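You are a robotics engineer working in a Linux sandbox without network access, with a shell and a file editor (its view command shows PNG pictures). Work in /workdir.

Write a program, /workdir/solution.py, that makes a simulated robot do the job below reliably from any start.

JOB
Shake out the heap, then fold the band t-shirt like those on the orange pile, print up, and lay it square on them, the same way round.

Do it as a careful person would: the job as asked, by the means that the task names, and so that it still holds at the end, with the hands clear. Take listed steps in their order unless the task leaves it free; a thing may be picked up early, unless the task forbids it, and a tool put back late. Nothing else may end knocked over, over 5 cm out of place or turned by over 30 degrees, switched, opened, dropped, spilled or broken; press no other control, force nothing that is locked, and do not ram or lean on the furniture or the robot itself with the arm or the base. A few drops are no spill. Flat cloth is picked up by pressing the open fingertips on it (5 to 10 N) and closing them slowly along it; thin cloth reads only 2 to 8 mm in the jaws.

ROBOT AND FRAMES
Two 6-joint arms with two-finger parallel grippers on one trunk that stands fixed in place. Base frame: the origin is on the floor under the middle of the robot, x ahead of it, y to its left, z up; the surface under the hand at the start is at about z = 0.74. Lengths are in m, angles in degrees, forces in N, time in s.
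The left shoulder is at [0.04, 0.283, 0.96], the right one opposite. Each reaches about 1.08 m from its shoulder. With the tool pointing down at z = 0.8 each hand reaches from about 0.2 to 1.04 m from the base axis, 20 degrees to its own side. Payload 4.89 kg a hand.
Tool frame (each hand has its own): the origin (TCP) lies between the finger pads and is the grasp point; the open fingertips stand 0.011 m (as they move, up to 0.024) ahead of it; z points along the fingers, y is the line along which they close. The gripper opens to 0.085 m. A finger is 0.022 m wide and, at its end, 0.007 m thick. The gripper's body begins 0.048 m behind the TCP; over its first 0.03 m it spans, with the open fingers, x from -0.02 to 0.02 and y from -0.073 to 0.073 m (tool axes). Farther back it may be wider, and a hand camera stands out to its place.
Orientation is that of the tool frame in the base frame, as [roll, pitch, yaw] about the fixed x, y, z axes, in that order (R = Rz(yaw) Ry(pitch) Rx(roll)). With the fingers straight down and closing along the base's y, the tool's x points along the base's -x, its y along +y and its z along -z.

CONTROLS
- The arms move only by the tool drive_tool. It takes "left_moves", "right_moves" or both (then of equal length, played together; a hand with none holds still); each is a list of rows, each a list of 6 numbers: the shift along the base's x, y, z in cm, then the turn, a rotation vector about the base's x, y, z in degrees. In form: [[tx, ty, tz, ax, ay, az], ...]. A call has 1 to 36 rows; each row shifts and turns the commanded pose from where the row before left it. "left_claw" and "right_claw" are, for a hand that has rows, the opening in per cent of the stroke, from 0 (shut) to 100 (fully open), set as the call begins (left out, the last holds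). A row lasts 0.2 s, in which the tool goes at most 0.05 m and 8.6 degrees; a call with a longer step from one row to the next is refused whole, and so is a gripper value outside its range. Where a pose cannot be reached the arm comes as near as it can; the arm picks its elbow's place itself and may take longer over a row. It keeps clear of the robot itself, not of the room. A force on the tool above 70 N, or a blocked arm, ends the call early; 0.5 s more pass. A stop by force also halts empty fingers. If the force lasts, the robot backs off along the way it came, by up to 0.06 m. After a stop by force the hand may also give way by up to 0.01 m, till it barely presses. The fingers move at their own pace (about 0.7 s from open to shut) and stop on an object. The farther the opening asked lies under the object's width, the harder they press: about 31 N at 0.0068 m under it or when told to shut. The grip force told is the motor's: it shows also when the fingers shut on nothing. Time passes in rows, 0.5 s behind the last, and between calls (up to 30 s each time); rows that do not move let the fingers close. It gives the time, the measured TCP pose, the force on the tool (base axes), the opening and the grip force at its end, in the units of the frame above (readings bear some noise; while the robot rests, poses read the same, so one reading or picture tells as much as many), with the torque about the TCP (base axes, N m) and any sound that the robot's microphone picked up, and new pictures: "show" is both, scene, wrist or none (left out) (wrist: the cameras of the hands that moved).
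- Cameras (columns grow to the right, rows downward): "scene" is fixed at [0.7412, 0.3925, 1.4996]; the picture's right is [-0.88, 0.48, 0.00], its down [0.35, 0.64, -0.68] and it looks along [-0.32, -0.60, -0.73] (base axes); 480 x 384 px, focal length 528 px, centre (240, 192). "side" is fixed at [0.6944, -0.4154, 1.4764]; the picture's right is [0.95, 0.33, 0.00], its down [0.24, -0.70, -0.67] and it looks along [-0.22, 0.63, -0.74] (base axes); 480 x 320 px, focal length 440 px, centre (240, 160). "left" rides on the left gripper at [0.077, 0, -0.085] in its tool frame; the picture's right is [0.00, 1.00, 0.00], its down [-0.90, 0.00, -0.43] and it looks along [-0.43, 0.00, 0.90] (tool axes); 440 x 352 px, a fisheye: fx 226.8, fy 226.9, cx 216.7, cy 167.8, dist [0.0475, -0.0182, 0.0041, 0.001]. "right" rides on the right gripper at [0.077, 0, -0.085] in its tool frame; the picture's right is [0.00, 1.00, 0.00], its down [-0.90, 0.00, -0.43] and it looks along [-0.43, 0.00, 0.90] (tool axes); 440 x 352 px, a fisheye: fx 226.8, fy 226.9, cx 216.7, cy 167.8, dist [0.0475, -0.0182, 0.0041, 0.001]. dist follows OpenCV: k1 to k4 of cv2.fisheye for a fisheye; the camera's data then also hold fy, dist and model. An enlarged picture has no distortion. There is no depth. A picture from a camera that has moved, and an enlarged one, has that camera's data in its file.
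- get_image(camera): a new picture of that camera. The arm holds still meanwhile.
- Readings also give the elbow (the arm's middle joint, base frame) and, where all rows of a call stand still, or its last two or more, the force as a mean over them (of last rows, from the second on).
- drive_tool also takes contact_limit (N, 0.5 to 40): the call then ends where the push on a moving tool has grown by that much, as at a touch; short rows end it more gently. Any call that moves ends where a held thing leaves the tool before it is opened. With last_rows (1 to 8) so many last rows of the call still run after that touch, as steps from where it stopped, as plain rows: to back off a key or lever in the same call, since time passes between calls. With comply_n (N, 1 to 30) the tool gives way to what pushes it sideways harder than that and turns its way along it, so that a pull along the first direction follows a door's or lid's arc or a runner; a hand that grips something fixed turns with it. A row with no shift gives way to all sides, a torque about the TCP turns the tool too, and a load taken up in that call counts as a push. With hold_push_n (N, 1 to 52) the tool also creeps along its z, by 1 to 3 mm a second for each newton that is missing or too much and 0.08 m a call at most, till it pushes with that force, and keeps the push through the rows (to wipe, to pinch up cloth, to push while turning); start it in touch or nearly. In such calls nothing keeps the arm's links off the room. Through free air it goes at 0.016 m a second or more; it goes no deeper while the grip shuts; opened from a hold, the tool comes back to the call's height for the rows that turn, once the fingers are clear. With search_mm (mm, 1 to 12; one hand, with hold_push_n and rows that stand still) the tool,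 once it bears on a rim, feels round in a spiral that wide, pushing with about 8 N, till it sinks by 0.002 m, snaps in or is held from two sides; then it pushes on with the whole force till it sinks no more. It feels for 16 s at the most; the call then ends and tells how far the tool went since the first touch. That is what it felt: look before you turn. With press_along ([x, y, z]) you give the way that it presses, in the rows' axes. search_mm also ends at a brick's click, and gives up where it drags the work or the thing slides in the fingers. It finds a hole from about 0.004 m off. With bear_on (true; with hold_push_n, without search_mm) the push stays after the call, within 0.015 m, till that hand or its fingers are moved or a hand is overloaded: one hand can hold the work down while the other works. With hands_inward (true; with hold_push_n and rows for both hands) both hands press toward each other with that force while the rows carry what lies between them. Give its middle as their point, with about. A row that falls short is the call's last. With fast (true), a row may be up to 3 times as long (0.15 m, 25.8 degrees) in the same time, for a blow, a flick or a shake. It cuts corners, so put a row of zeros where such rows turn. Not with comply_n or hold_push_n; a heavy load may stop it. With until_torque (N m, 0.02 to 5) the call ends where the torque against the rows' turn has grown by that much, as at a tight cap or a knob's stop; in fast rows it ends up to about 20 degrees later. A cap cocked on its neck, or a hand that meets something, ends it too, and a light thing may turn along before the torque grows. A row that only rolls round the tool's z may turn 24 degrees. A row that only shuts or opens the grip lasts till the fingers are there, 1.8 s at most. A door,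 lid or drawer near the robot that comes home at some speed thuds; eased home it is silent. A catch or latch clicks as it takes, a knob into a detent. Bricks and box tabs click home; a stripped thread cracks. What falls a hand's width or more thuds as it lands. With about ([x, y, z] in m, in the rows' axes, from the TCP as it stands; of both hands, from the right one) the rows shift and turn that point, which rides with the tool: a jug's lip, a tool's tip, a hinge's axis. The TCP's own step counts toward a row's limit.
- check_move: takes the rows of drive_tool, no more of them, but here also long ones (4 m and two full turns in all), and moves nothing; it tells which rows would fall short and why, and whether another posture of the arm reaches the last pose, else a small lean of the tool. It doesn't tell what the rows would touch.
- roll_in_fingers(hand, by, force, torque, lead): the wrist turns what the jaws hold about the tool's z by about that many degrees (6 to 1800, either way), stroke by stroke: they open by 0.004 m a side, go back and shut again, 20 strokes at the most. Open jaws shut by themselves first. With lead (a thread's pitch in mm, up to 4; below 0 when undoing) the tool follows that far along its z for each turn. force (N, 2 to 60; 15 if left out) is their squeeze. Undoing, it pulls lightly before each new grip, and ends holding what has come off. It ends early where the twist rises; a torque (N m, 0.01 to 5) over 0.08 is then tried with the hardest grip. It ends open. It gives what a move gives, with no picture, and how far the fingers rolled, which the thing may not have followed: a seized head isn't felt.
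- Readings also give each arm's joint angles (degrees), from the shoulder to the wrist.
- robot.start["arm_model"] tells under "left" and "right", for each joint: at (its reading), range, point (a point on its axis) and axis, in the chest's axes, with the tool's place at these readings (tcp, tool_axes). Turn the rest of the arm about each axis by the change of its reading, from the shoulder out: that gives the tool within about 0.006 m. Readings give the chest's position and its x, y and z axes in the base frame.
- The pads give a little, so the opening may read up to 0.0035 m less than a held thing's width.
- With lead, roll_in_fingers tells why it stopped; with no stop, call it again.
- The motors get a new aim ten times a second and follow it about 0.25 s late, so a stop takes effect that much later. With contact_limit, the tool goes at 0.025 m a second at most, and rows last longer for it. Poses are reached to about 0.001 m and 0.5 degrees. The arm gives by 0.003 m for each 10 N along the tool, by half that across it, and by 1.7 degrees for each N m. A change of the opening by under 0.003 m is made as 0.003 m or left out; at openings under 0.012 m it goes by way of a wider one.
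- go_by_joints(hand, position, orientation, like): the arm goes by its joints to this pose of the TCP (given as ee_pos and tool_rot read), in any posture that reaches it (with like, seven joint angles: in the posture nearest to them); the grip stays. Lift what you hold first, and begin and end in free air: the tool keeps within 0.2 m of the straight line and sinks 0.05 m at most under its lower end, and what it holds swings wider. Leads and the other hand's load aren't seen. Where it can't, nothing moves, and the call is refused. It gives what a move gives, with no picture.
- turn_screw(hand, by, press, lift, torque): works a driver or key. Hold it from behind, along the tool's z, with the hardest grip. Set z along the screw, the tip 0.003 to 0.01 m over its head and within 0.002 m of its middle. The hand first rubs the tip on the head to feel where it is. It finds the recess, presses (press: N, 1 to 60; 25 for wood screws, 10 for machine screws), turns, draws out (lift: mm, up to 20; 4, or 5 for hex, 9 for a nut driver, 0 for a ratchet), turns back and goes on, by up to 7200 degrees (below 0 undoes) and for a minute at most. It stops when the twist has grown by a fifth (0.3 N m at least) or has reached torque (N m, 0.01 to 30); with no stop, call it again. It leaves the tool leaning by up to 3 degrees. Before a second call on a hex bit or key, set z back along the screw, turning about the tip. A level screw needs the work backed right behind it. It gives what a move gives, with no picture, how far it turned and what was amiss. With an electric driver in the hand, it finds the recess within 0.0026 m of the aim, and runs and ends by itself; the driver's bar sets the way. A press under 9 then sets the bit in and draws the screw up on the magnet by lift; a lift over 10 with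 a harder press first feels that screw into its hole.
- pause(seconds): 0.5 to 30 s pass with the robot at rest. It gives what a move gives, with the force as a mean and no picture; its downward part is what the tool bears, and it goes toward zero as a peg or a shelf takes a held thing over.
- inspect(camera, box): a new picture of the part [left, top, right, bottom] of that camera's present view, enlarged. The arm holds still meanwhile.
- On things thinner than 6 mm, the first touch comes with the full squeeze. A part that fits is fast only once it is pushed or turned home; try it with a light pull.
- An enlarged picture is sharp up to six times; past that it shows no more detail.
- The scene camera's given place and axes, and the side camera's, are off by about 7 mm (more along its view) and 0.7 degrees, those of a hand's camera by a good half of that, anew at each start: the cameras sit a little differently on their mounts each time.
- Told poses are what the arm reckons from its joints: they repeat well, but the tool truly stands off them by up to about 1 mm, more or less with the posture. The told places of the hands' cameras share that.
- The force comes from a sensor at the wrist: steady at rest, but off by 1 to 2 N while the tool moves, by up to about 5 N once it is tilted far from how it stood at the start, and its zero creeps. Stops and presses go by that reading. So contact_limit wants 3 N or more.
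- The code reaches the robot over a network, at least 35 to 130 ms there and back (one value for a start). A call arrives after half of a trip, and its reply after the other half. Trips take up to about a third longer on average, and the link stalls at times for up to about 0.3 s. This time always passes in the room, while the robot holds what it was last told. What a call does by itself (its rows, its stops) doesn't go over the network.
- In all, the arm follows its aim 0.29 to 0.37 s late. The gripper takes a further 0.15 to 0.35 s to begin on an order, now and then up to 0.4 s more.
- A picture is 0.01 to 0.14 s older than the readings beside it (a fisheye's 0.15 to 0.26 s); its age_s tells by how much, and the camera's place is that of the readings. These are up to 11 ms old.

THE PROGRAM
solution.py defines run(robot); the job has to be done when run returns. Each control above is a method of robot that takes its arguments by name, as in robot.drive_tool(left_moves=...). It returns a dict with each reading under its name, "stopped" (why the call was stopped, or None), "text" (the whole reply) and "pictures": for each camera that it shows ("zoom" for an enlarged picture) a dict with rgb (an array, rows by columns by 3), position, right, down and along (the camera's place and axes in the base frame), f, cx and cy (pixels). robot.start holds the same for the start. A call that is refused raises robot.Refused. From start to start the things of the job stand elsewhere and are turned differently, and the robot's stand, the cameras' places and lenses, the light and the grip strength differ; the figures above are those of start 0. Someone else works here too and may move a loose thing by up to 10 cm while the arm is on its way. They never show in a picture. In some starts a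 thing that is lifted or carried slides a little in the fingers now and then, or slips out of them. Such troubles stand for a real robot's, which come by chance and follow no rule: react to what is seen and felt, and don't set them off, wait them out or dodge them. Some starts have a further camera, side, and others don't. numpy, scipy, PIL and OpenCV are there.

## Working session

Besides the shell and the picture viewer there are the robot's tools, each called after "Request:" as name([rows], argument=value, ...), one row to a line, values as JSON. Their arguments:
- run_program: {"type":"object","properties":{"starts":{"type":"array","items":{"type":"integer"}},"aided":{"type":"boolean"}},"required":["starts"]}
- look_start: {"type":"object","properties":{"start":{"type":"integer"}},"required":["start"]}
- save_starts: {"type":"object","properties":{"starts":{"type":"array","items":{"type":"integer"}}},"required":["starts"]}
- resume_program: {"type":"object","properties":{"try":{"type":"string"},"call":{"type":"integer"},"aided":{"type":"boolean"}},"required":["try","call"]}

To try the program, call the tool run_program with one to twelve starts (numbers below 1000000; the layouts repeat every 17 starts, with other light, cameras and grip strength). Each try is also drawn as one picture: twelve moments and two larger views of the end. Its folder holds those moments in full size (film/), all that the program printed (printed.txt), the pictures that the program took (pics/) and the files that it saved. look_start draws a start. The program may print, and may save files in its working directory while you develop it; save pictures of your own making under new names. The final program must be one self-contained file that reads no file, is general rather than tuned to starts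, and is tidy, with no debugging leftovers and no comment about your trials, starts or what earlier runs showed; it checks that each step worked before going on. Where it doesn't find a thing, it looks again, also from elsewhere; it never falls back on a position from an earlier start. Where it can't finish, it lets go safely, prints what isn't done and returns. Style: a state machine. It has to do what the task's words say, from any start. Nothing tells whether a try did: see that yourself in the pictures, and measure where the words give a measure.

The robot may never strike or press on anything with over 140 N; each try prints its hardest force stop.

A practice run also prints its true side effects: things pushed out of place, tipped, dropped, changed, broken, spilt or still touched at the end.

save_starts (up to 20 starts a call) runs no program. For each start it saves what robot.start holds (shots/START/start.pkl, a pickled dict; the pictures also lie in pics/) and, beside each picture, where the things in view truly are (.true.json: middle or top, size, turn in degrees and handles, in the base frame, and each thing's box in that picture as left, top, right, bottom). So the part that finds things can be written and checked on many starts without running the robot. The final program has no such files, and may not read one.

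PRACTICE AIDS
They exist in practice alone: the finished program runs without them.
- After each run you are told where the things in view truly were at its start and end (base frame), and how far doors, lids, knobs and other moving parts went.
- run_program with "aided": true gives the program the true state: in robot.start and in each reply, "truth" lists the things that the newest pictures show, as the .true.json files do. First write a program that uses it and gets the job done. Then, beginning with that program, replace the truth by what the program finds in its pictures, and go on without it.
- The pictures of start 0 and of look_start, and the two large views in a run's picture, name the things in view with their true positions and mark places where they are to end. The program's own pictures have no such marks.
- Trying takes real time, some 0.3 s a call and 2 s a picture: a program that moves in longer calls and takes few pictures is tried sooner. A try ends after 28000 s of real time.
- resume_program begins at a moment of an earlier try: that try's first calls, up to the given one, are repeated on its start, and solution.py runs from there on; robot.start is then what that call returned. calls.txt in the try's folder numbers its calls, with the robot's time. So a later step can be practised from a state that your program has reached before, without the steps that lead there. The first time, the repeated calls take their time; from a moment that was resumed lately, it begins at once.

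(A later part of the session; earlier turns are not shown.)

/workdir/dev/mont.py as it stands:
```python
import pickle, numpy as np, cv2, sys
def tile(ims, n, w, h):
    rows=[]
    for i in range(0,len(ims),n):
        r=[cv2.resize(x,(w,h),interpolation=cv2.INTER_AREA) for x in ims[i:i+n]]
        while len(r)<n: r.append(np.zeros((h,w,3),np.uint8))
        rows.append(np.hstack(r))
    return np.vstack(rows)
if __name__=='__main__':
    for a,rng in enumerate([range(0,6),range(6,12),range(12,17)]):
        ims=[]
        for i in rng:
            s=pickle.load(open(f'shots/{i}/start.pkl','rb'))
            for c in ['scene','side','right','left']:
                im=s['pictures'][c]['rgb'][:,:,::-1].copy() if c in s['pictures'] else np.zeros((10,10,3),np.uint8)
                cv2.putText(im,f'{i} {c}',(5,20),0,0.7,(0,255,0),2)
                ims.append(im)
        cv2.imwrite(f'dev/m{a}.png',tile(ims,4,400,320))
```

View /workdir/dev/top.png

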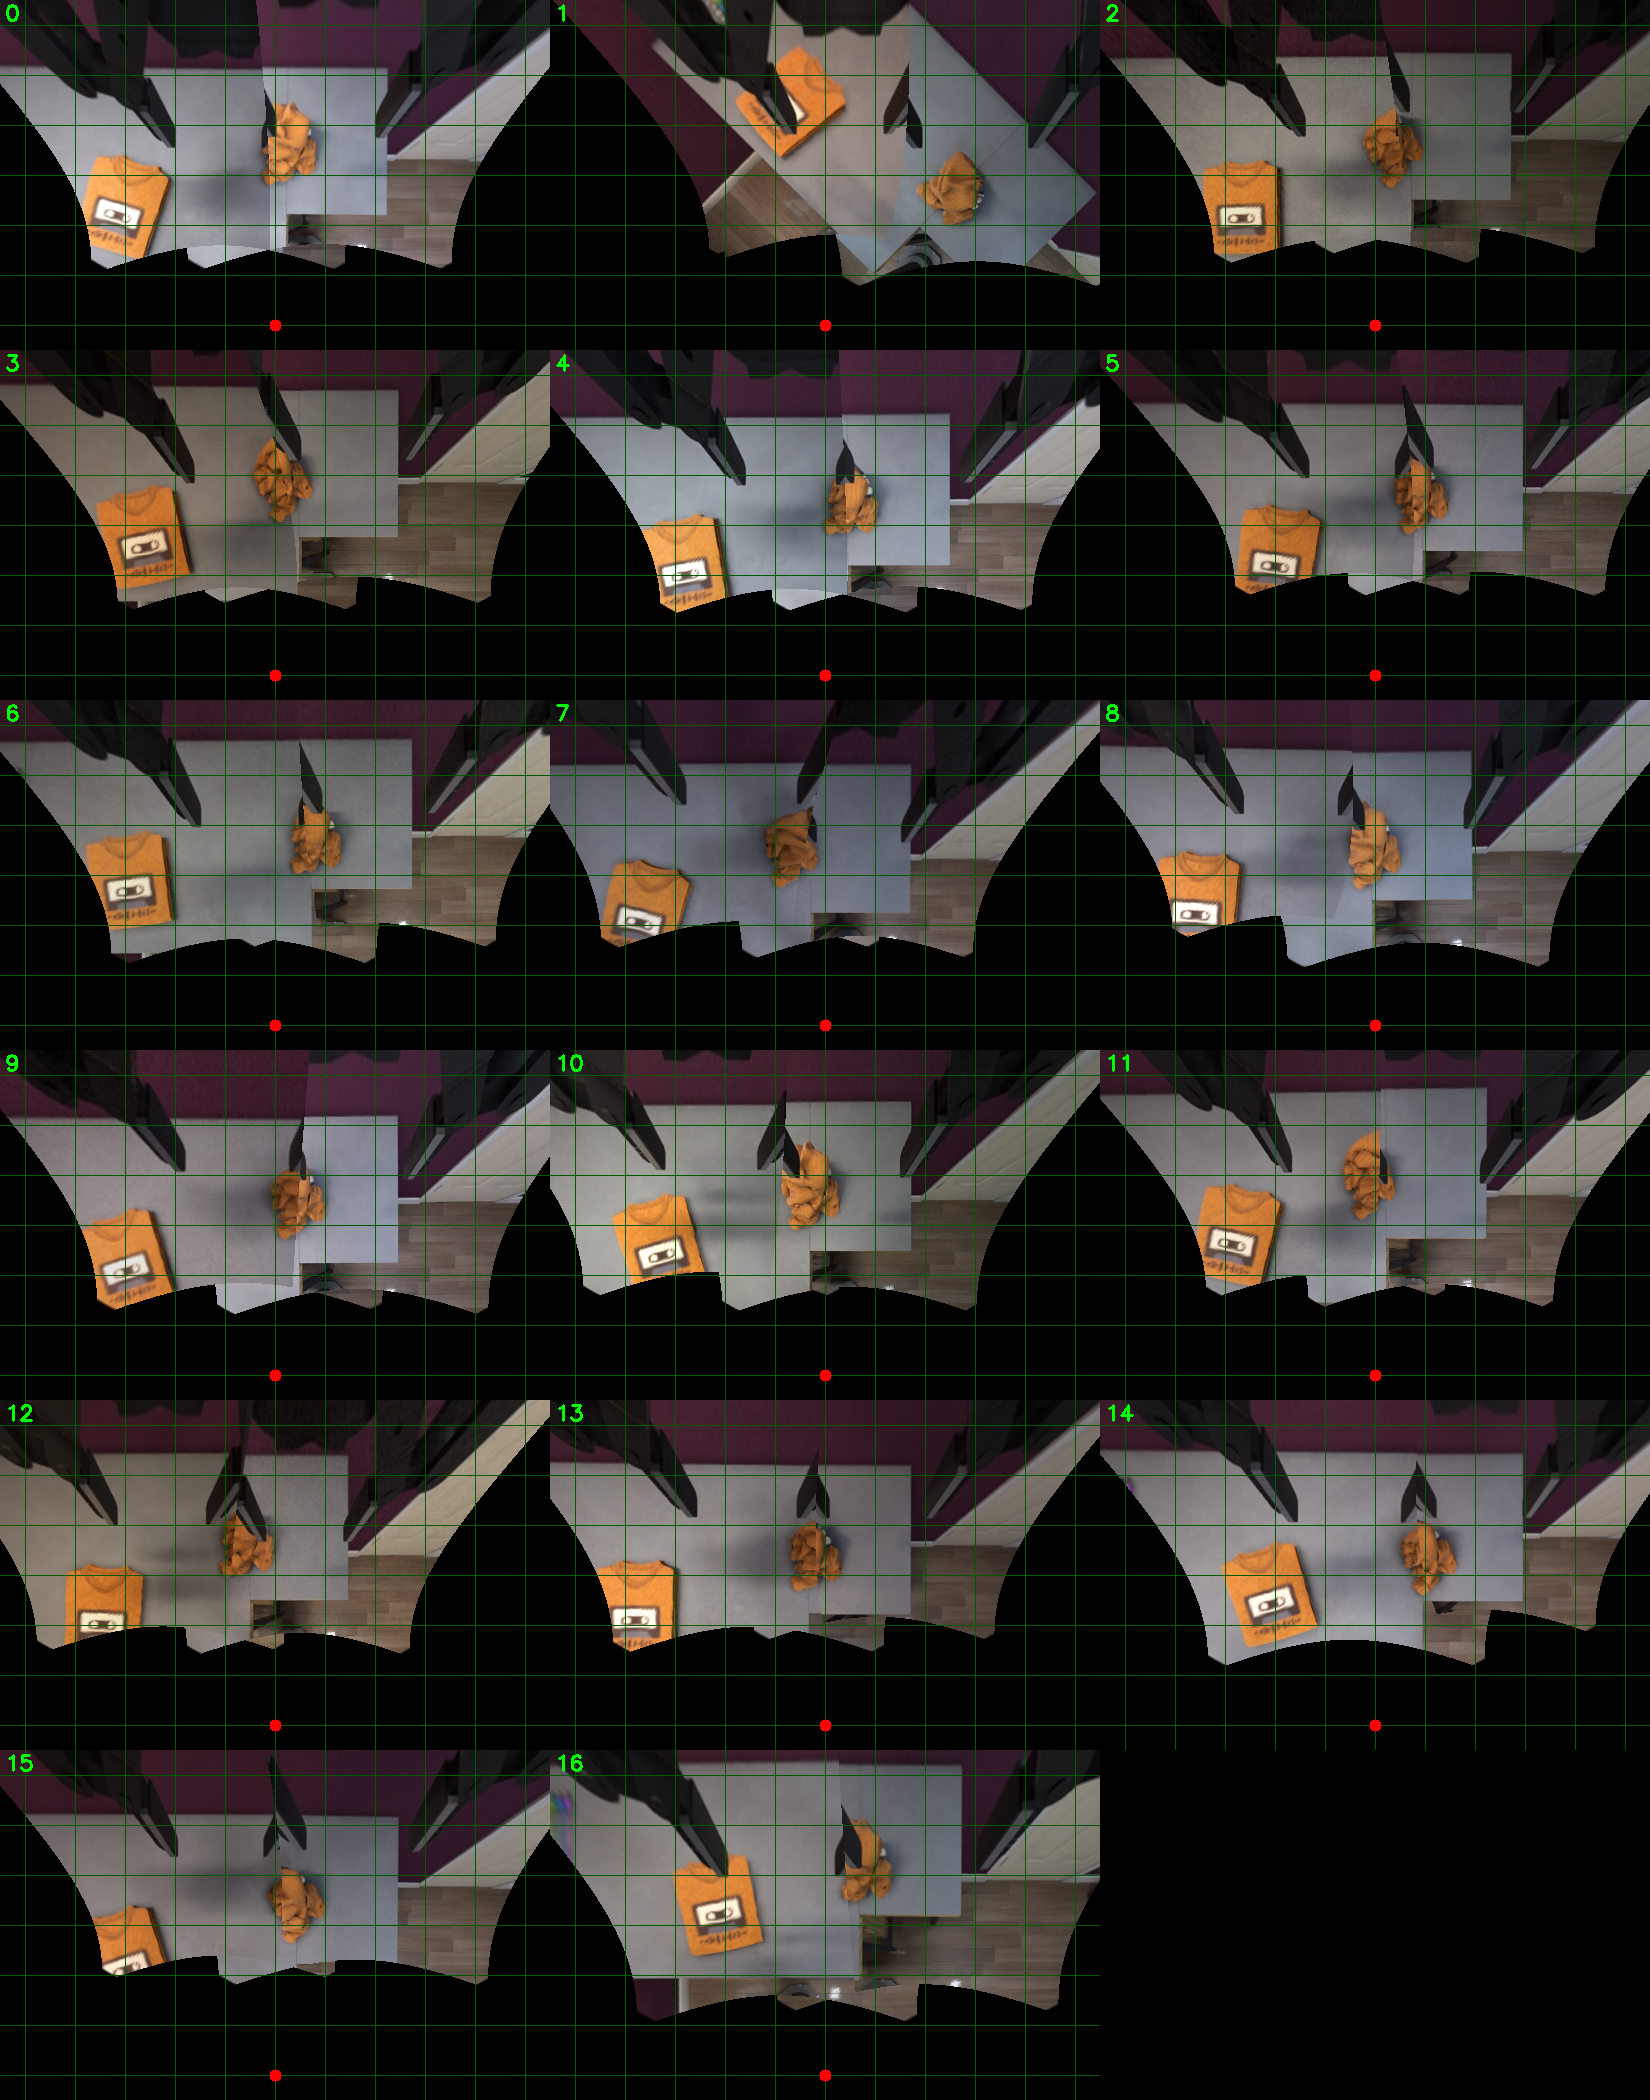

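```bash
cd /workdir; cat > dev/lib0.py <<'E'
import time, math, pickle
import numpy as np, cv2
from scipy.spatial.transform import Rotation as Rot
DOWN=np.array([[-1.,0,0],[0,1,0],[0,0,-1]])
def rz(a): return Rot.from_euler('z',a,degrees=True).as_matrix()
def ry(a): return Rot.from_euler('y',a,degrees=True).as_matrix()
def rx(a): return Rot.from_euler('x',a,degrees=True).as_matrix()
class Bot:
    def __init__(s,robot):
        s.r=robot; s.last=robot.start; s.t0=time.time(); s.n=0
        s.p={h:np.array(s.last[h+'_ee_pos'],float) for h in('left','right')}
        s.R={h:Rot.from_euler('xyz',s.last[h+'_tool_rot'],degrees=True).as_matrix() for h in('left','right')}
    def sync(s,h):
        s.p[h]=np.array(s.last[h+'_ee_pos'],float); s.R[h]=Rot.from_euler('xyz',s.last[h+'_tool_rot'],degrees=True).as_matrix()
    def drive(s,tag='',**kw):
        t=time.time(); r=s.r.drive_tool(**kw); s.last=r; s.n+=1
        o=f"[{s.n}] {tag} clk {r['clock']} real {time.time()-t:.1f} stop {r['stopped']}"
        for h in('left','right'):
            if h+'_moves' in kw: o+=f" | {h[0]} {r[h+'_ee_pos']} F {r[h+'_ft_force']} op {r[h+'_opening']} ff {r[h+'_finger_force']}"
        print(o,flush=True)
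        return r
    def path(s,paths,tag='',step=0.045,fast=False,**kw):
        """paths: hand -> list of (pos,R) way points, equal length"""
        rows={h:[] for h in paths}
        for i in range(len(next(iter(paths.values())))):
            n=1; d={}
            for h in paths:
                p,R=paths[h][i]
                p=s.p[h] if p is None else np.array(p,float); R=s.R[h] if R is None else R
                dp=p-s.p[h]; dr=Rot.from_matrix(R@s.R[h].T).as_rotvec(degrees=True)
                n=max(n,math.ceil(np.linalg.norm(dp)/step-1e-6),math.ceil(np.linalg.norm(dr)/(24 if fast else 8.3)))
                d[h]=np.r_[dp*100,dr]; s.p[h]=p; s.R[h]=R
            for h in paths: rows[h]+=[[round(float(x),4) for x in d[h]/n]]*n
        N=len(next(iter(rows.values())))
        for i in range(0,N,36):
            k={a:b for a,b in kw.items() if a!='show' or i+36>=N}
            if fast: k['fast']=True
            r=s.drive(tag,**{h+'_moves':rows[h][i:i+36] for h in paths},**k)
            if r['stopped']:
                for h in paths: s.sync(h)
                break
        return r
    def go(s,h,p=None,R=None,**kw): return s.path({h:[(p,R)]},**kw)
    def pic(s,c):
        t=time.time(); r=s.r.get_image(camera=c); s.n+=1; print(f'[{s.n}] pic',c,round(time.time()-t,1),r.get('truth',''),flush=True); return r['pictures'][c]
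E
cat > dev/e1.py <<'E'
def run(robot):
    b=Bot(robot)
    b.path({'left':[([0.45,0.45,1.15],DOWN)],'right':[([0.72,-0.06,0.95],DOWN)]},'over',show='both')
    b.go('right',[0.72,-0.06,0.83],tag='down')
    r=b.drive('close',right_moves=[[0]*6]*3,right_claw=0,show='both'); print(r['text'])
    b.go('right',[0.6,-0.1,1.2],tag='lift',show='both')
    b.go('right',[0.55,-0.1,1.45],ry(-60)@DOWN,tag='lift',show='both')
    b.go('left',[0.45,0.55,1.15],rz(-90)@ry(-60)@DOWN,tag='look',show='both')
    r=robot.pause(seconds=2); print(r['text'])
    b.pic('left'); b.pic('right')
E
cat dev/lib0.py dev/e1.py > solution.py
```

```text
(no output)
```

Request:
run_program(starts=[0], aided=true)

```text
start 0: the program ran to its end; ended at 19 s after 9 calls; force stops 0; side effects: band tee is still touched; picture: runs/002_start0/film.png
truly, at the start (base frame, m): band t-shirt middle [0.707, -0.049, 0.784], its own corners (two of the hem, then the upper outer ends) [[0.708, 0.045, 0.744], [0.725, -0.061, 0.742], [0.587, 0.043, 0.752], [0.773, 0.013, 0.741]], the middle of its top edge [0.665, -0.156, 0.744], 12% lying open
truly, at the end (base frame, m): band t-shirt middle [0.608, -0.103, 1.301], its own corners (two of the hem, then the upper outer ends) [[0.627, -0.053, 1.205], [0.651, -0.1, 1.215], [0.596, -0.087, 1.148], [0.668, -0.06, 1.118]], the middle of its top edge [0.648, -0.179, 1.174], 9% lying open; folded band t-shirt middle [0.483, 0.584, 0.769], turned -107.0 degrees; folded band t-shirt middle [0.497, 0.593, 0.749], turned -110.0 degrees
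[-0.0001, 0.0, 0.9599]
chest axes: [[1.0, 0.0, 0.0], [0.0, 1.0, 0.0], [0.0, 0.0, 1.0]]
[4] lift clk 11.0 real 77.1 stop None | r [0.5999, -0.1004, 1.1992] F [-0.2, -0.3, -1.9] op 0.008 ff 26.9
[5] lift clk 13.4 real 65.8 stop None | r [0.5508, -0.1005, 1.4494] F [-1.2, -0.9, -5.2] op 0.008 ff 27.1
[6] look clk 16.8 real 84.7 stop None | l [0.45, 0.5503, 1.1494] F [-0.6, 0.0, -1.9] op 0.0853 ff 0.0
clock: 19.3
left_ee_pos: [0.4499, 0.55, 1.1496]
left_tool_rot: [-179.7, 60.0, 90.3]
left_ft_force: [-0.5, 0.5, -1.7]
left_mean force: [-0.57, 0.43, -1.72]
left_moment: [-0.22, -0.08, 0.12]
left_opening: 0.0853
left_finger_force: 0.0
left_joint angles: [-56.1, 7.0, 0.0, 87.3, 39.1, 61.1, -161.3]
left_elbow: [0.0949, 0.4589, 1.3821]
right_ee_pos: [0.5511, -0.1003, 1.4494]
right_tool_rot: [179.8, 59.9, 179.9]
right_ft_force: [-1.4, -1.2, -4.9]
right_mean force: [-1.3, -1.12, -4.78]
right_moment: [0.05, -0.46, 0.11]
right_opening: 0.008
right_finger_force: 27.6
right_joint angles: [30.2, -4.0, 0.0, 78.6, 130.8, 115.7, 16.3]
right_elbow: [0.031, -0.429, 1.3838]
chest position: [-0.0001, 0.0, 0.9599]
chest axes: [[1.0, 0.0, 0.0], [0.0, 1.0, 0.0], [0.0, 0.0, 1.0]]
[7] pic left 2.5 [{'name': 'band t-shirt', 'centre': [0.608, -0.103, 1.301], 'corners': [[0.51, -0.109, 1.385], [0.648, -0.205, 1.172], [0.745, -0.139, 1.176], [0.612, 0.008, 1.223]], 'top_z': 1.475, 'own_corners': [[0.627, -0.053, 1.205], [0.651, -0.1, 1.215], [0.596, -0.087, 1.148], [0.668, -0.06, 1.118]], 'lies_open': 0.09, 'neck': [0.648, -0.179, 1.174]}, {'name': 'folded band t-shirt', 'centre': [0.483, 0.584, 0.769], 'size': [0.286, 0.372, 0.02], 'yaw': -107.0, 'tilt': 0, 'foot_top_z': [0.76, 0.779]}, {'name': 'folded band t-shirt', 'centre': [0.497, 0.593, 0.749], 'size': [0.286, 0.372, 0.02], 'yaw': -110.0, 'tilt': 0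, 'foot_top_z': [0.736, 0.762]}]
[8] pic right 2.6 [{'name': 'band t-shirt', 'centre': [0.608, -0.103, 1.301], 'corners': [[0.51, -0.109, 1.385], [0.648, -0.205, 1.172], [0.745, -0.139, 1.176], [0.612, 0.008, 1.223]], 'top_z': 1.475, 'own_corners': [[0.627, -0.053, 1.205], [0.651, -0.1, 1.215], [0.596, -0.087, 1.148], [0.668, -0.06, 1.118]], 'lies_open': 0.09, 'neck': [0.648, -0.179, 1.174]}, {'name': 'folded band t-shirt', 'centre': [0.483, 0.584, 0.769], 'size': [0.286, 0.372, 0.02], 'yaw': -107.0, 'tilt': 0, 'foot_top_z': [0.76, 0.779]}, {'name': 'folded band t-shirt', 'centre': [0.497, 0.593, 0.749], 'size': [0.286, 0.372, 0.02], 'yaw': -110.0, 'tilt': 0, 'foot_top_z': [0.736, 0.762]}]
```

```bash
cd /workdir; ls -R runs/002_start0; cat runs/002_start0/calls.txt; head -30 runs/002_start0/printed.txt
```

```text
runs/002_start0:
calls.txt
film
film.png
pics
printed.txt
solution.py

runs/002_start0/film:
00_0s.png
01_3s.png
02_3s.png
03_8s.png
04_8s.png
05_11s.png
06_11s.png
07_13s.png
08_13s.png
09_17s.png
10_17s.png
11_19s.png

runs/002_start0/pics:
000_left.json
000_left.png
000_right.json
000_right.png
000_scene.json
000_scene.png
000_side.json
000_side.png
001_left.json
001_left.png
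001_right.json
001_right.png
001_scene.json
001_scene.png
003_right.json
003_right.png
003_scene.json
003_scene.png
004_right.json
004_right.png
004_scene.json
004_scene.png
005_right.json
005_right.png
005_scene.json
005_scene.png
006_left.json
006_left.png
006_scene.json
006_scene.png
008_left.json
008_left.png
009_right.json
009_right.png
1 3.1 s drive_tool
2 5.3 s drive_tool
3 8.5 s drive_tool
4 11.0 s drive_tool
5 13.4 s drive_tool
6 16.8 s drive_tool
7 19.3 s pause
8 19.4 s get_image
9 19.4 s get_image
[1] over clk 3.1 real 7.2 stop None | l [0.45, 0.4503, 1.1502] F [-0.6, 0.0, -0.3] op 0.0853 ff 0.0 | r [0.7198, -0.0606, 0.9501] F [-0.1, -0.5, -0.3] op 0.0853 ff 0.0
[2] down clk 5.3 real 54.4 stop None | r [0.7201, -0.0602, 0.8298] F [0.1, -0.4, 0.9] op 0.0853 ff 0.3
[3] close clk 8.5 real 105.9 stop None | r [0.7199, -0.0602, 0.8297] F [-0.2, -0.4, 0.9] op 0.008 ff 28.2
clock: 8.5
left_ee_pos: [0.4499, 0.4503, 1.1502]
left_tool_rot: [-180.0, 0.0, -180.0]
left_ft_force: [-1.0, 0.3, 0.1]
left_mean force: [-0.71, 0.26, 0.13]
left_moment: [-0.04, -0.14, -0.01]
left_opening: 0.0853
left_finger_force: 0.1
left_joint angles: [-24.5, -16.9, 0.0, 103.2, 86.3, 90.0, -24.5]
left_elbow: [-0.05, 0.362, 1.3671]
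right_ee_pos: [0.7199, -0.0602, 0.8297]
right_tool_rot: [-180.0, 0.0, 180.0]
right_ft_force: [-0.2, -0.4, 0.9]
right_mean force: [-0.04, -0.43, 0.79]
right_moment: [0.04, -0.06, 0.02]
right_opening: 0.008
right_finger_force: 28.2
right_joint angles: [18.3, 44.5, 0.0, 74.8, 119.3, 90.0, 18.3]
right_elbow: [0.34, -0.32, 1.2631]
right joints allow a turn about the tool's z of: [150.0, -190.0]
chest position: [-0.0001, 0.0, 0.9599]
chest axes: [[1.0, 0.0, 0.0], [0.0, 1.0, 0.0], [0.0, 0.0, 1.0]]
[4] lift clk 11.0 real 77.1 stop None | r [0.5999, -0.1004, 1.1992] F [-0.2, -0.3, -1.9] op 0.008 ff 26.9
[5] lift clk 13.4 real 65.8 stop None | r [0.5508, -0.1005, 1.4494] F [-1.2, -0.9, -5.2] op 0.008 ff 27.1
[6] look clk 16.8 real 84.7 stop None | l [0.45, 0.5503, 1.1494] F [-0.6, 0.0, -1.9] op 0.0853 ff 0.0
clock: 19.3
left_ee_pos: [0.4499, 0.55, 1.1496]
```

View /workdir/runs/002_start0/film.png

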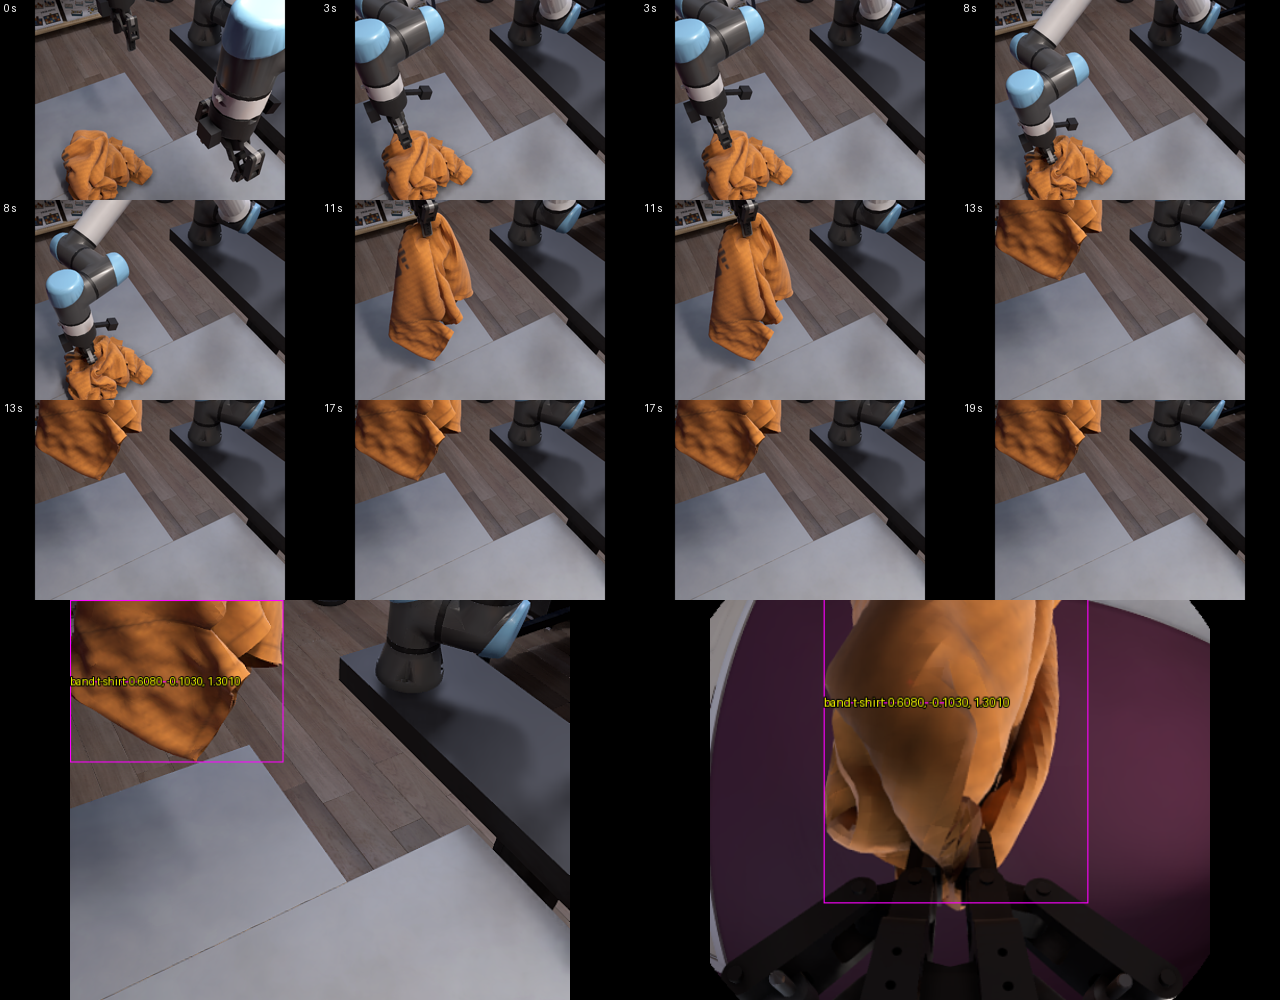

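```bash
cd /workdir; cat > dev/m.py <<'E'
import sys,cv2,numpy as np,os
from mont import tile
out=sys.argv[1]; n=int(sys.argv[2]); w=int(sys.argv[3]); fs=sys.argv[4:]
ims=[]
for f in fs:
    im=cv2.imread(f)
    if im is None: continue
    h=int(w*0.8); sc=min(w/im.shape[1],h/im.shape[0]); im=cv2.resize(im,None,fx=sc,fy=sc,interpolation=cv2.INTER_AREA if sc<1 else cv2.INTER_CUBIC)
    c=np.zeros((h,w,3),np.uint8); c[:im.shape[0],:im.shape[1]]=im[:h,:w]
    lab=f.replace('runs/','').replace('/pics','').replace('_start','s').replace('.png','').replace('/film','')
    cv2.putText(c,lab,(3,12),0,0.42,(0,255,0),1); ims.append(c)
cv2.imwrite(out,tile(ims,n,w,int(w*0.8)))
E
python3 dev/m.py dev/v.png 3 500 runs/002_start0/pics/00{1,3,4}_right.png runs/002_start0/pics/004_scene.png runs/002_start0/pics/00{6,8}_left.png; python3 -c "import mujoco; print(mujoco.__version__)"; lscpu | head -20
```

```text
3.10.0bash: lscpu: command not found
```

View /workdir/dev/v.png

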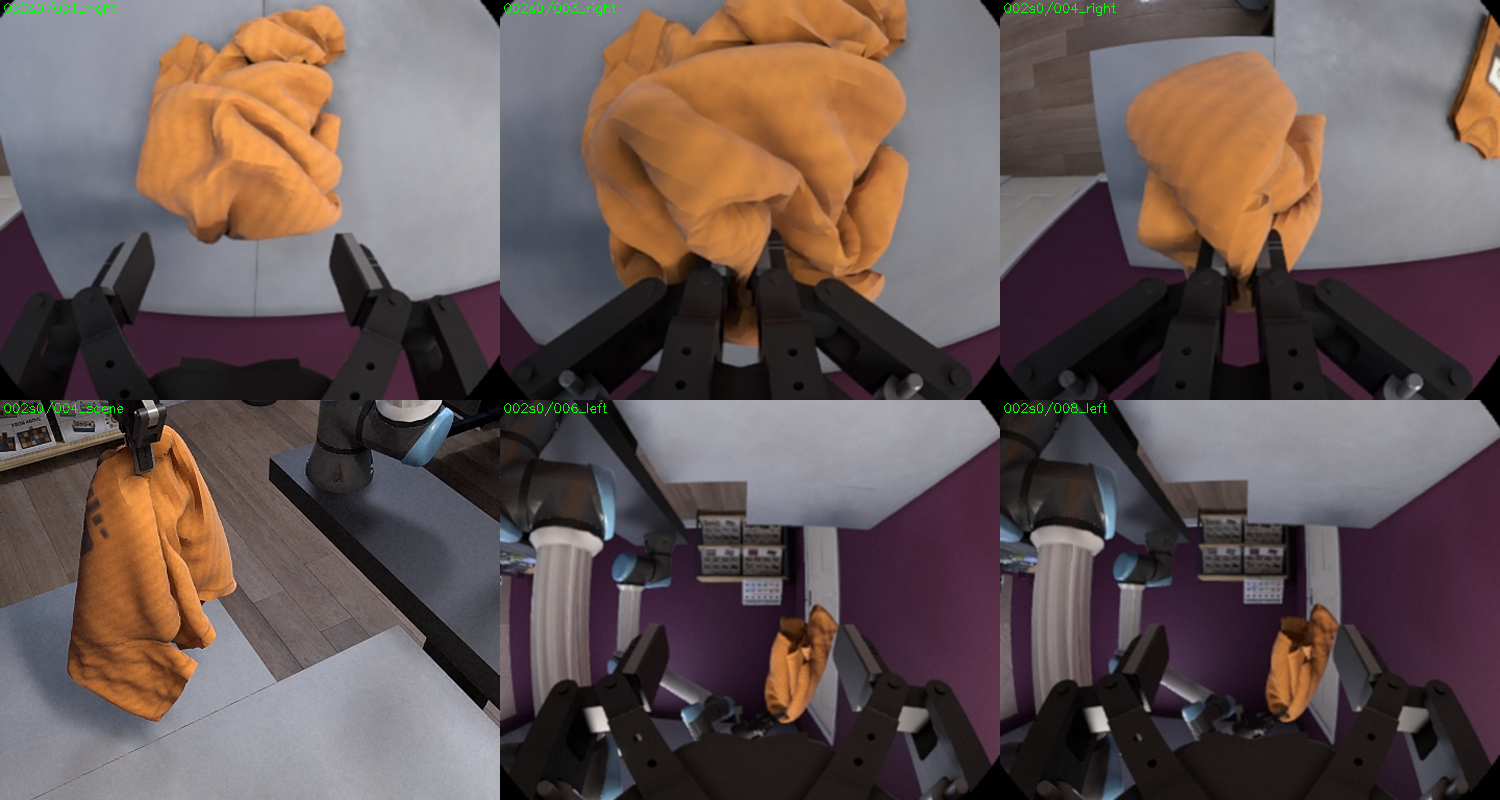

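```bash
cd /workdir; cat >> dev/lib0.py <<'E'
Z=[0.]*6
def shirt(r):
    for t in r.get('truth',[]):
        if t['name']=='band t-shirt': return t
def which(robot):
    L={0:0.2172,1:-0.0494,2:0.1049,3:0.1436,4:0.1371,5:0.0835,6:0.1151,7:0.3316,8:0.3356,9:0.1293,10:0.4488,11:0.1902,12:0.4494,13:0.2977,14:0.1028,15:0.2201,16:0.1841}
    y=robot.start['left_ee_pos'][1]
    return min(L,key=lambda k:abs(L[k]-y))
E
cat > dev/e2.py <<'E'
def run(robot):
    print('wall',time.time()); b=Bot(robot); k=which(robot); T=shirt(robot.start); c=np.array(T['centre'])
    b.path({'left':[([0.6,c[1]+0.5,1.3],ry(10)@DOWN)],'right':[([0.6,c[1]-0.05,1.3],ry(10)@DOWN)]},'survey',show='wrist')
    robot.inspect(camera='right',box=[110,40,330,216]); robot.inspect(camera='left',box=[110,40,330,216])
    tgt={2:T['own_corners'][2],3:T['own_corners'][0],4:T['neck'],6:T['own_corners'][2]}[k]
    tgt=np.array(tgt); d=c-tgt; d[2]=0; d/=np.linalg.norm(d); g=tgt+d*0.015
    yaw=math.degrees(math.atan2(d[1],d[0])); yaw=(yaw+90)%180-90
    R=rz(yaw)@DOWN
    b.path({'right':[([g[0],g[1],0.88],R)],'left':[([0.5,c[1]+0.55,1.25],rz(-90)@ry(-80)@DOWN)]},'over',right_claw=55,show='wrist')
    b.path({'right':[([g[0],g[1],0.78],R),([g[0],g[1],0.762],R)]},'down')
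    b.drive('close',right_moves=[[0,0,0.02,0,0,0]]*5,right_claw=0,show='wrist')
    b.path({'right':[([g[0],g[1],1.1],R),([0.5,c[1]-0.1,1.62],ry(-90)@DOWN)]},'lift',show='both',step=0.09,fast=True)
    b.pic('left'); robot.inspect(camera='left',box=[110,40,330,260])
    if k==6:
        b.drive('shake',right_moves=[[0,0,-12,0,0,0],Z,[0,0,12,0,0,0],Z,[0,0,-12,0,0,0],Z,[0,0,12,0,0,0],Z],fast=True,show='both'); b.pic('left')
    print('wall',time.time())
E
cat dev/lib0.py dev/e2.py > solution.py
```

```text
(no output)
```

Request:
run_program(starts=[2,3,4,6], aided=true)

```text
start 2: the program ran to its end; ended at 17 s after 9 calls; force stops 0; side effects: band tee is still touched; picture: runs/003_start2/film.png
truly, at the start (base frame, m): band t-shirt middle [0.713, -0.058, 0.784], its own corners (two of the hem, then the upper outer ends) [[0.668, 0.024, 0.744], [0.735, -0.06, 0.742], [0.563, -0.037, 0.752], [0.74, 0.029, 0.741]], the middle of its top edge [0.729, -0.172, 0.744], 12% lying open
truly, at the end (base frame, m): band t-shirt middle [0.519, -0.187, 1.213], its own corners (two of the hem, then the upper outer ends) [[0.493, -0.165, 0.857], [0.529, -0.264, 1.095], [0.522, -0.158, 1.605], [0.55, -0.26, 0.943]], the middle of its top edge [0.444, -0.179, 1.265], 6% lying open
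wall 1798121480.6695673
[1] survey clk 2.5 real 5.9 stop None | l [0.5995, 0.4422, 1.3002] F [-0.7, 0.0, 0.4] op 0.0853 ff 0.0 | r [0.6002, -0.1075, 1.3005] F [1.5, -1.0, 0.5] op 0.0853 ff 0.0
[2] over clk 6.3 real 7.7 stop None | l [0.4993, 0.4922, 1.251] F [-6.2, 3.9, 1.5] op 0.0853 ff 0.1 | r [0.5774, -0.039, 0.8804] F [0.3, -0.1, 0.5] op 0.0473 ff 0.0
[3] down clk 7.8 real 18.2 stop None | r [0.578, -0.0392, 0.7652] F [-1.5, -0.6, 8.6] op 0.0477 ff 1.6
[4] close clk 14.2 real 149.6 stop None | r [0.5787, -0.0395, 0.7676] F [0.6, -0.7, 10.8] op 0.0053 ff 6.2
[5] lift clk 16.9 real 74.2 stop None | r [0.4992, -0.158, 1.6217] F [0.6, 0.3, -1.2] op 0.0027 ff 25.4
[6] pic left 2.6 [{'name': 'band t-shirt', 'centre': [0.513, -0.192, 1.213], 'corners': [[0.423, -0.154, 1.037], [0.498, -0.293, 1.056], [0.554, -0.281, 0.992], [0.562, -0.136, 1.105]], 'top_z': 1.637, 'own_corners': [[0.489, -0.176, 0.857], [0.524, -0.267, 1.095], [0.522, -0.158, 1.605], [0.546, -0.265, 0.943]], 'lies_open': 0.06, 'neck': [0.437, -0.186, 1.267]}]
wall 1798121743.9048958

start 3: the program ran to its end; ended at 16 s after 9 calls; force stops 0; side effects: band tee is still touched; picture: runs/003_start3/film.png
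truly, at the start (base frame, m): band t-shirt middle [0.765, -0.018, 0.784], its own corners (two of the hem, then the upper outer ends) [[0.722, 0.067, 0.744], [0.787, -0.02, 0.742], [0.616, 0.009, 0.752], [0.795, 0.068, 0.741]], the middle of its top edge [0.777, -0.132, 0.744], 12% lying open; folded band t-shirt middle [0.548, 0.495, 0.769], turned -77.0 degrees
truly, at the end (base frame, m): band t-shirt middle [0.552, -0.133, 1.415], its own corners (two of the hem, then the upper outer ends) [[0.499, -0.121, 1.58], [0.515, -0.138, 1.412], [0.612, -0.186, 1.172], [0.508, -0.115, 1.204]], the middle of its top edge [0.583, -0.08, 1.198], 7% lying open
wall 1798121480.667311
[1] survey clk 2.9 real 6.4 stop None | l [0.5996, 0.4822, 1.2996] F [0.1, -1.0, -0.8] op 0.0853 ff 0.0 | r [0.5999, -0.0721, 1.2964] F [-0.2, 0.5, -0.9] op 0.0853 ff 0.1
[2] over clk 6.9 real 8.4 stop None | l [0.4992, 0.531, 1.251] F [-5.5, -0.7, 5.5] op 0.0853 ff 0.0 | r [0.7284, 0.0488, 0.8762] F [-0.7, 0.8, -0.2] op 0.0472 ff 0.0
[3] down clk 9.1 real 67.4 stop None | r [0.7304, 0.05, 0.7655] F [2.2, 1.8, 14.6] op 0.05 ff 5.3
[4] close clk 12.5 real 106.4 stop None | r [0.7317, 0.0501, 0.7697] F [2.8, 2.1, 20.0] op 0.0108 ff 18.1
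[5] lift clk 15.6 real 91.2 stop None | r [0.499, -0.1225, 1.6174] F [-0.3, 3.2, 0.7] op 0.0092 ff 14.9
[6] pic left 3.5 [{'name': 'band t-shirt', 'centre': [0.543, -0.138, 1.415], 'corners': [[0.478, -0.175, 1.429], [0.581, -0.262, 1.458], [0.553, -0.023, 1.204], [0.524, -0.026, 1.216]], 'top_z': 1.667, 'own_corners': [[0.498, -0.121, 1.581], [0.507, -0.147, 1.412], [0.58, -0.198, 1.171], [0.49, -0.118, 1.206]], 'lies_open': 0.07, 'neck': [0.568, -0.094, 1.195]}]
wall 1798121771.7357852

start 4: the program ran to its end; ended at 16 s after 9 calls; force stops 0; side effects: band tee is still touched; picture: runs/003_start4/film.png
truly, at the start (base frame, m): band t-shirt middle [0.692, -0.106, 0.784], its own corners (two of the hem, then the upper outer ends) [[0.708, -0.013, 0.744], [0.708, -0.121, 0.742], [0.587, 0.003, 0.752], [0.767, -0.055, 0.741]], the middle of its top edge [0.634, -0.206, 0.744], 12% lying open
truly, at the end (base frame, m): band t-shirt middle [0.552, -0.201, 1.412], its own corners (two of the hem, then the upper outer ends) [[0.565, -0.25, 1.069], [0.523, -0.186, 1.117], [0.519, -0.154, 1.431], [0.495, -0.217, 1.343]], the middle of its top edge [0.525, -0.226, 1.593], 5% lying open
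wall 1798121480.6965263
[1] survey clk 3.1 real 7.6 stop None | l [0.6006, 0.3926, 1.2998] F [0.0, -0.3, -0.2] op 0.0851 ff 0.0 | r [0.5994, -0.1575, 1.3003] F [-0.7, -0.8, 0.5] op 0.0851 ff 0.1
[2] over clk 7.9 real 9.2 stop None | l [0.499, 0.443, 1.2497] F [-1.9, 0.2, -1.6] op 0.0851 ff 0.1 | r [0.6412, -0.1939, 0.88] F [-1.2, -1.2, 0.5] op 0.0474 ff 0.1
[3] down clk 10.1 real 56.8 stop None | r [0.6422, -0.1938, 0.7674] F [-0.9, -1.1, 14.0] op 0.0474 ff 3.1
[4] close clk 13.4 real 110.3 stop None | r [0.6437, -0.1934, 0.7709] F [0.9, -2.6, 18.6] op 0.007 ff 16.9
[5] lift clk 16.1 real 89.5 stop None | r [0.4984, -0.207, 1.6218] F [1.4, 1.9, 0.3] op 0.0033 ff 24.0
[6] pic left 4.2 [{'name': 'band t-shirt', 'centre': [0.549, -0.198, 1.412], 'corners': [[0.467, -0.223, 1.309], [0.521, -0.294, 1.181], [0.628, -0.147, 1.147], [0.59, -0.11, 1.442]], 'top_z': 1.656, 'own_corners': [[0.564, -0.252, 1.068], [0.522, -0.173, 1.118], [0.521, -0.152, 1.431], [0.484, -0.211, 1.345]], 'lies_open': 0.06, 'neck': [0.525, -0.226, 1.593]}]
wall 1798121766.2808712

start 6: the program ran to its end; ended at 17 s after 11 calls; force stops 0; side effects: band tee is still touched; picture: runs/003_start6/film.png
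truly, at the start (base frame, m): band t-shirt middle [0.741, -0.156, 0.784], its own corners (two of the hem, then the upper outer ends) [[0.745, -0.061, 0.744], [0.758, -0.169, 0.742], [0.624, -0.059, 0.752], [0.809, -0.096, 0.741]], the middle of its top edge [0.694, -0.261, 0.744], 12% lying open
truly, at the end (base frame, m): band t-shirt middle [0.538, -0.26, 1.225], its own corners (two of the hem, then the upper outer ends) [[0.571, -0.213, 0.87], [0.516, -0.316, 1.1], [0.515, -0.259, 1.596], [0.54, -0.335, 0.951]], the middle of its top edge [0.475, -0.2, 1.275], 7% lying open
wall 1798121480.6651397
[1] survey clk 2.4 real 5.9 stop None | l [0.5995, 0.3442, 1.2994] F [-0.4, -0.1, 0.4] op 0.0852 ff 0.0 | r [0.6, -0.2063, 1.2994] F [-0.6, 0.4, -0.8] op 0.0852 ff 0.1
[2] over clk 6.4 real 7.8 stop None | l [0.4993, 0.3929, 1.25] F [-0.1, -1.1, -0.5] op 0.0852 ff 0.2 | r [0.636, -0.0678, 0.8795] F [0.0, 0.4, -0.3] op 0.0472 ff 0.1
[3] down clk 7.9 real 18.6 stop None | r [0.6367, -0.0683, 0.7648] F [-1.2, 0.3, 6.8] op 0.048 ff 1.6
[4] close clk 11.9 real 95.9 stop None | r [0.6367, -0.0684, 0.7673] F [-0.8, 0.3, 10.0] op 0.0032 ff 23.7
[5] lift clk 14.8 real 85.6 stop None | r [0.5002, -0.2557, 1.6206] F [2.3, -0.8, 1.0] op 0.0032 ff 23.8
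[6] pic left 4.2 [{'name': 'band t-shirt', 'centre': [0.529, -0.287, 1.228], 'corners': [[0.453, -0.191, 1.346], [0.48, -0.389, 1.011], [0.594, -0.355, 0.995], [0.527, -0.2, 1.04]], 'top_z': 1.639, 'own_corners': [[0.552, -0.261, 0.872], [0.492, -0.349, 1.108], [0.515, -0.258, 1.596], [0.498, -0.384, 0.962]], 'lies_open': 0.07, 'neck': [0.481, -0.211, 1.274]}]
[7] shake clk 17.4 real 40.3 stop None | r [0.4996, -0.256, 1.6207] F [2.0, -0.9, 1.1] op 0.0032 ff 23.5
[8] pic left 3.0 [{'name': 'band t-shirt', 'centre': [0.54, -0.258, 1.225], 'corners': [[0.44, -0.199, 1.346], [0.546, -0.347, 0.966], [0.631, -0.254, 1.044], [0.512, -0.157, 1.043]], 'top_z': 1.639, 'own_corners': [[0.575, -0.209, 0.87], [0.519, -0.313, 1.1], [0.515, -0.259, 1.596], [0.543, -0.332, 0.95]], 'lies_open': 0.07, 'neck': [0.474, -0.199, 1.275]}]
wall 1798121748.7697337
```

```bash
cd /workdir; ls runs/003_start6/pics/*.png; python3 dev/m.py dev/v.png 4 450 runs/003_start2/pics/001_{left,right}.png runs/003_start2/pics/00{2,3}_zoom.png runs/003_start{2,3,4,6}/pics/006_right.png runs/003_start{2,3,4,6}/pics/009_zoom.png
```

```text
runs/003_start6/pics/000_left.png
runs/003_start6/pics/000_right.png
runs/003_start6/pics/000_scene.png
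runs/003_start6/pics/000_side.png
runs/003_start6/pics/001_left.png
runs/003_start6/pics/001_right.png
runs/003_start6/pics/002_zoom.png
runs/003_start6/pics/003_zoom.png
runs/003_start6/pics/004_left.png
runs/003_start6/pics/004_right.png
runs/003_start6/pics/007_right.png
runs/003_start6/pics/009_right.png
runs/003_start6/pics/009_scene.png
runs/003_start6/pics/010_left.png
runs/003_start6/pics/011_zoom.png
runs/003_start6/pics/012_right.png
runs/003_start6/pics/012_scene.png
runs/003_start6/pics/013_left.png[ WARN:0@0.037] global loadsave.cpp:275 findDecoder imread_('runs/003_start2/pics/006_right.png'): can't open/read file: check file path/integrity
[ WARN:0@0.037] global loadsave.cpp:275 findDecoder imread_('runs/003_start3/pics/006_right.png'): can't open/read file: check file path/integrity
[ WARN:0@0.037] global loadsave.cpp:275 findDecoder imread_('runs/003_start4/pics/006_right.png'): can't open/read file: check file path/integrity
[ WARN:0@0.037] global loadsave.cpp:275 findDecoder imread_('runs/003_start6/pics/006_right.png'): can't open/read file: check file path/integrity
[ WARN:0@0.037] global loadsave.cpp:275 findDecoder imread_('runs/003_start2/pics/009_zoom.png'): can't open/read file: check file path/integrity
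[ WARN:0@0.037] global loadsave.cpp:275 findDecoder imread_('runs/003_start3/pics/009_zoom.png'): can't open/read file: check file path/integrity
[ WARN:0@0.037] global loadsave.cpp:275 findDecoder imread_('runs/003_start4/pics/009_zoom.png'): can't open/read file: check file path/integrity
[ WARN:0@0.037] global loadsave.cpp:275 findDecoder imread_('runs/003_start6/pics/009_zoom.png'): can't open/read file: check file path/integrity
```

```bash
cd /workdir; cat runs/003_start6/calls.txt; python3 dev/m.py dev/v.png 4 450 runs/003_start2/pics/001_{left,right}.png runs/003_start2/pics/00{2,3}_zoom.png runs/003_start{2,3,4,6}/pics/007_right.png runs/003_start{2,3,4,6}/pics/011_zoom.png
```

```text
1 2.4 s drive_tool
2 2.5 s inspect
3 2.6 s inspect
4 6.4 s drive_tool
5 7.9 s drive_tool
6 11.9 s drive_tool
7 14.8 s drive_tool
8 14.9 s get_image
9 15.0 s inspect
10 17.4 s drive_tool
11 17.4 s get_image
```

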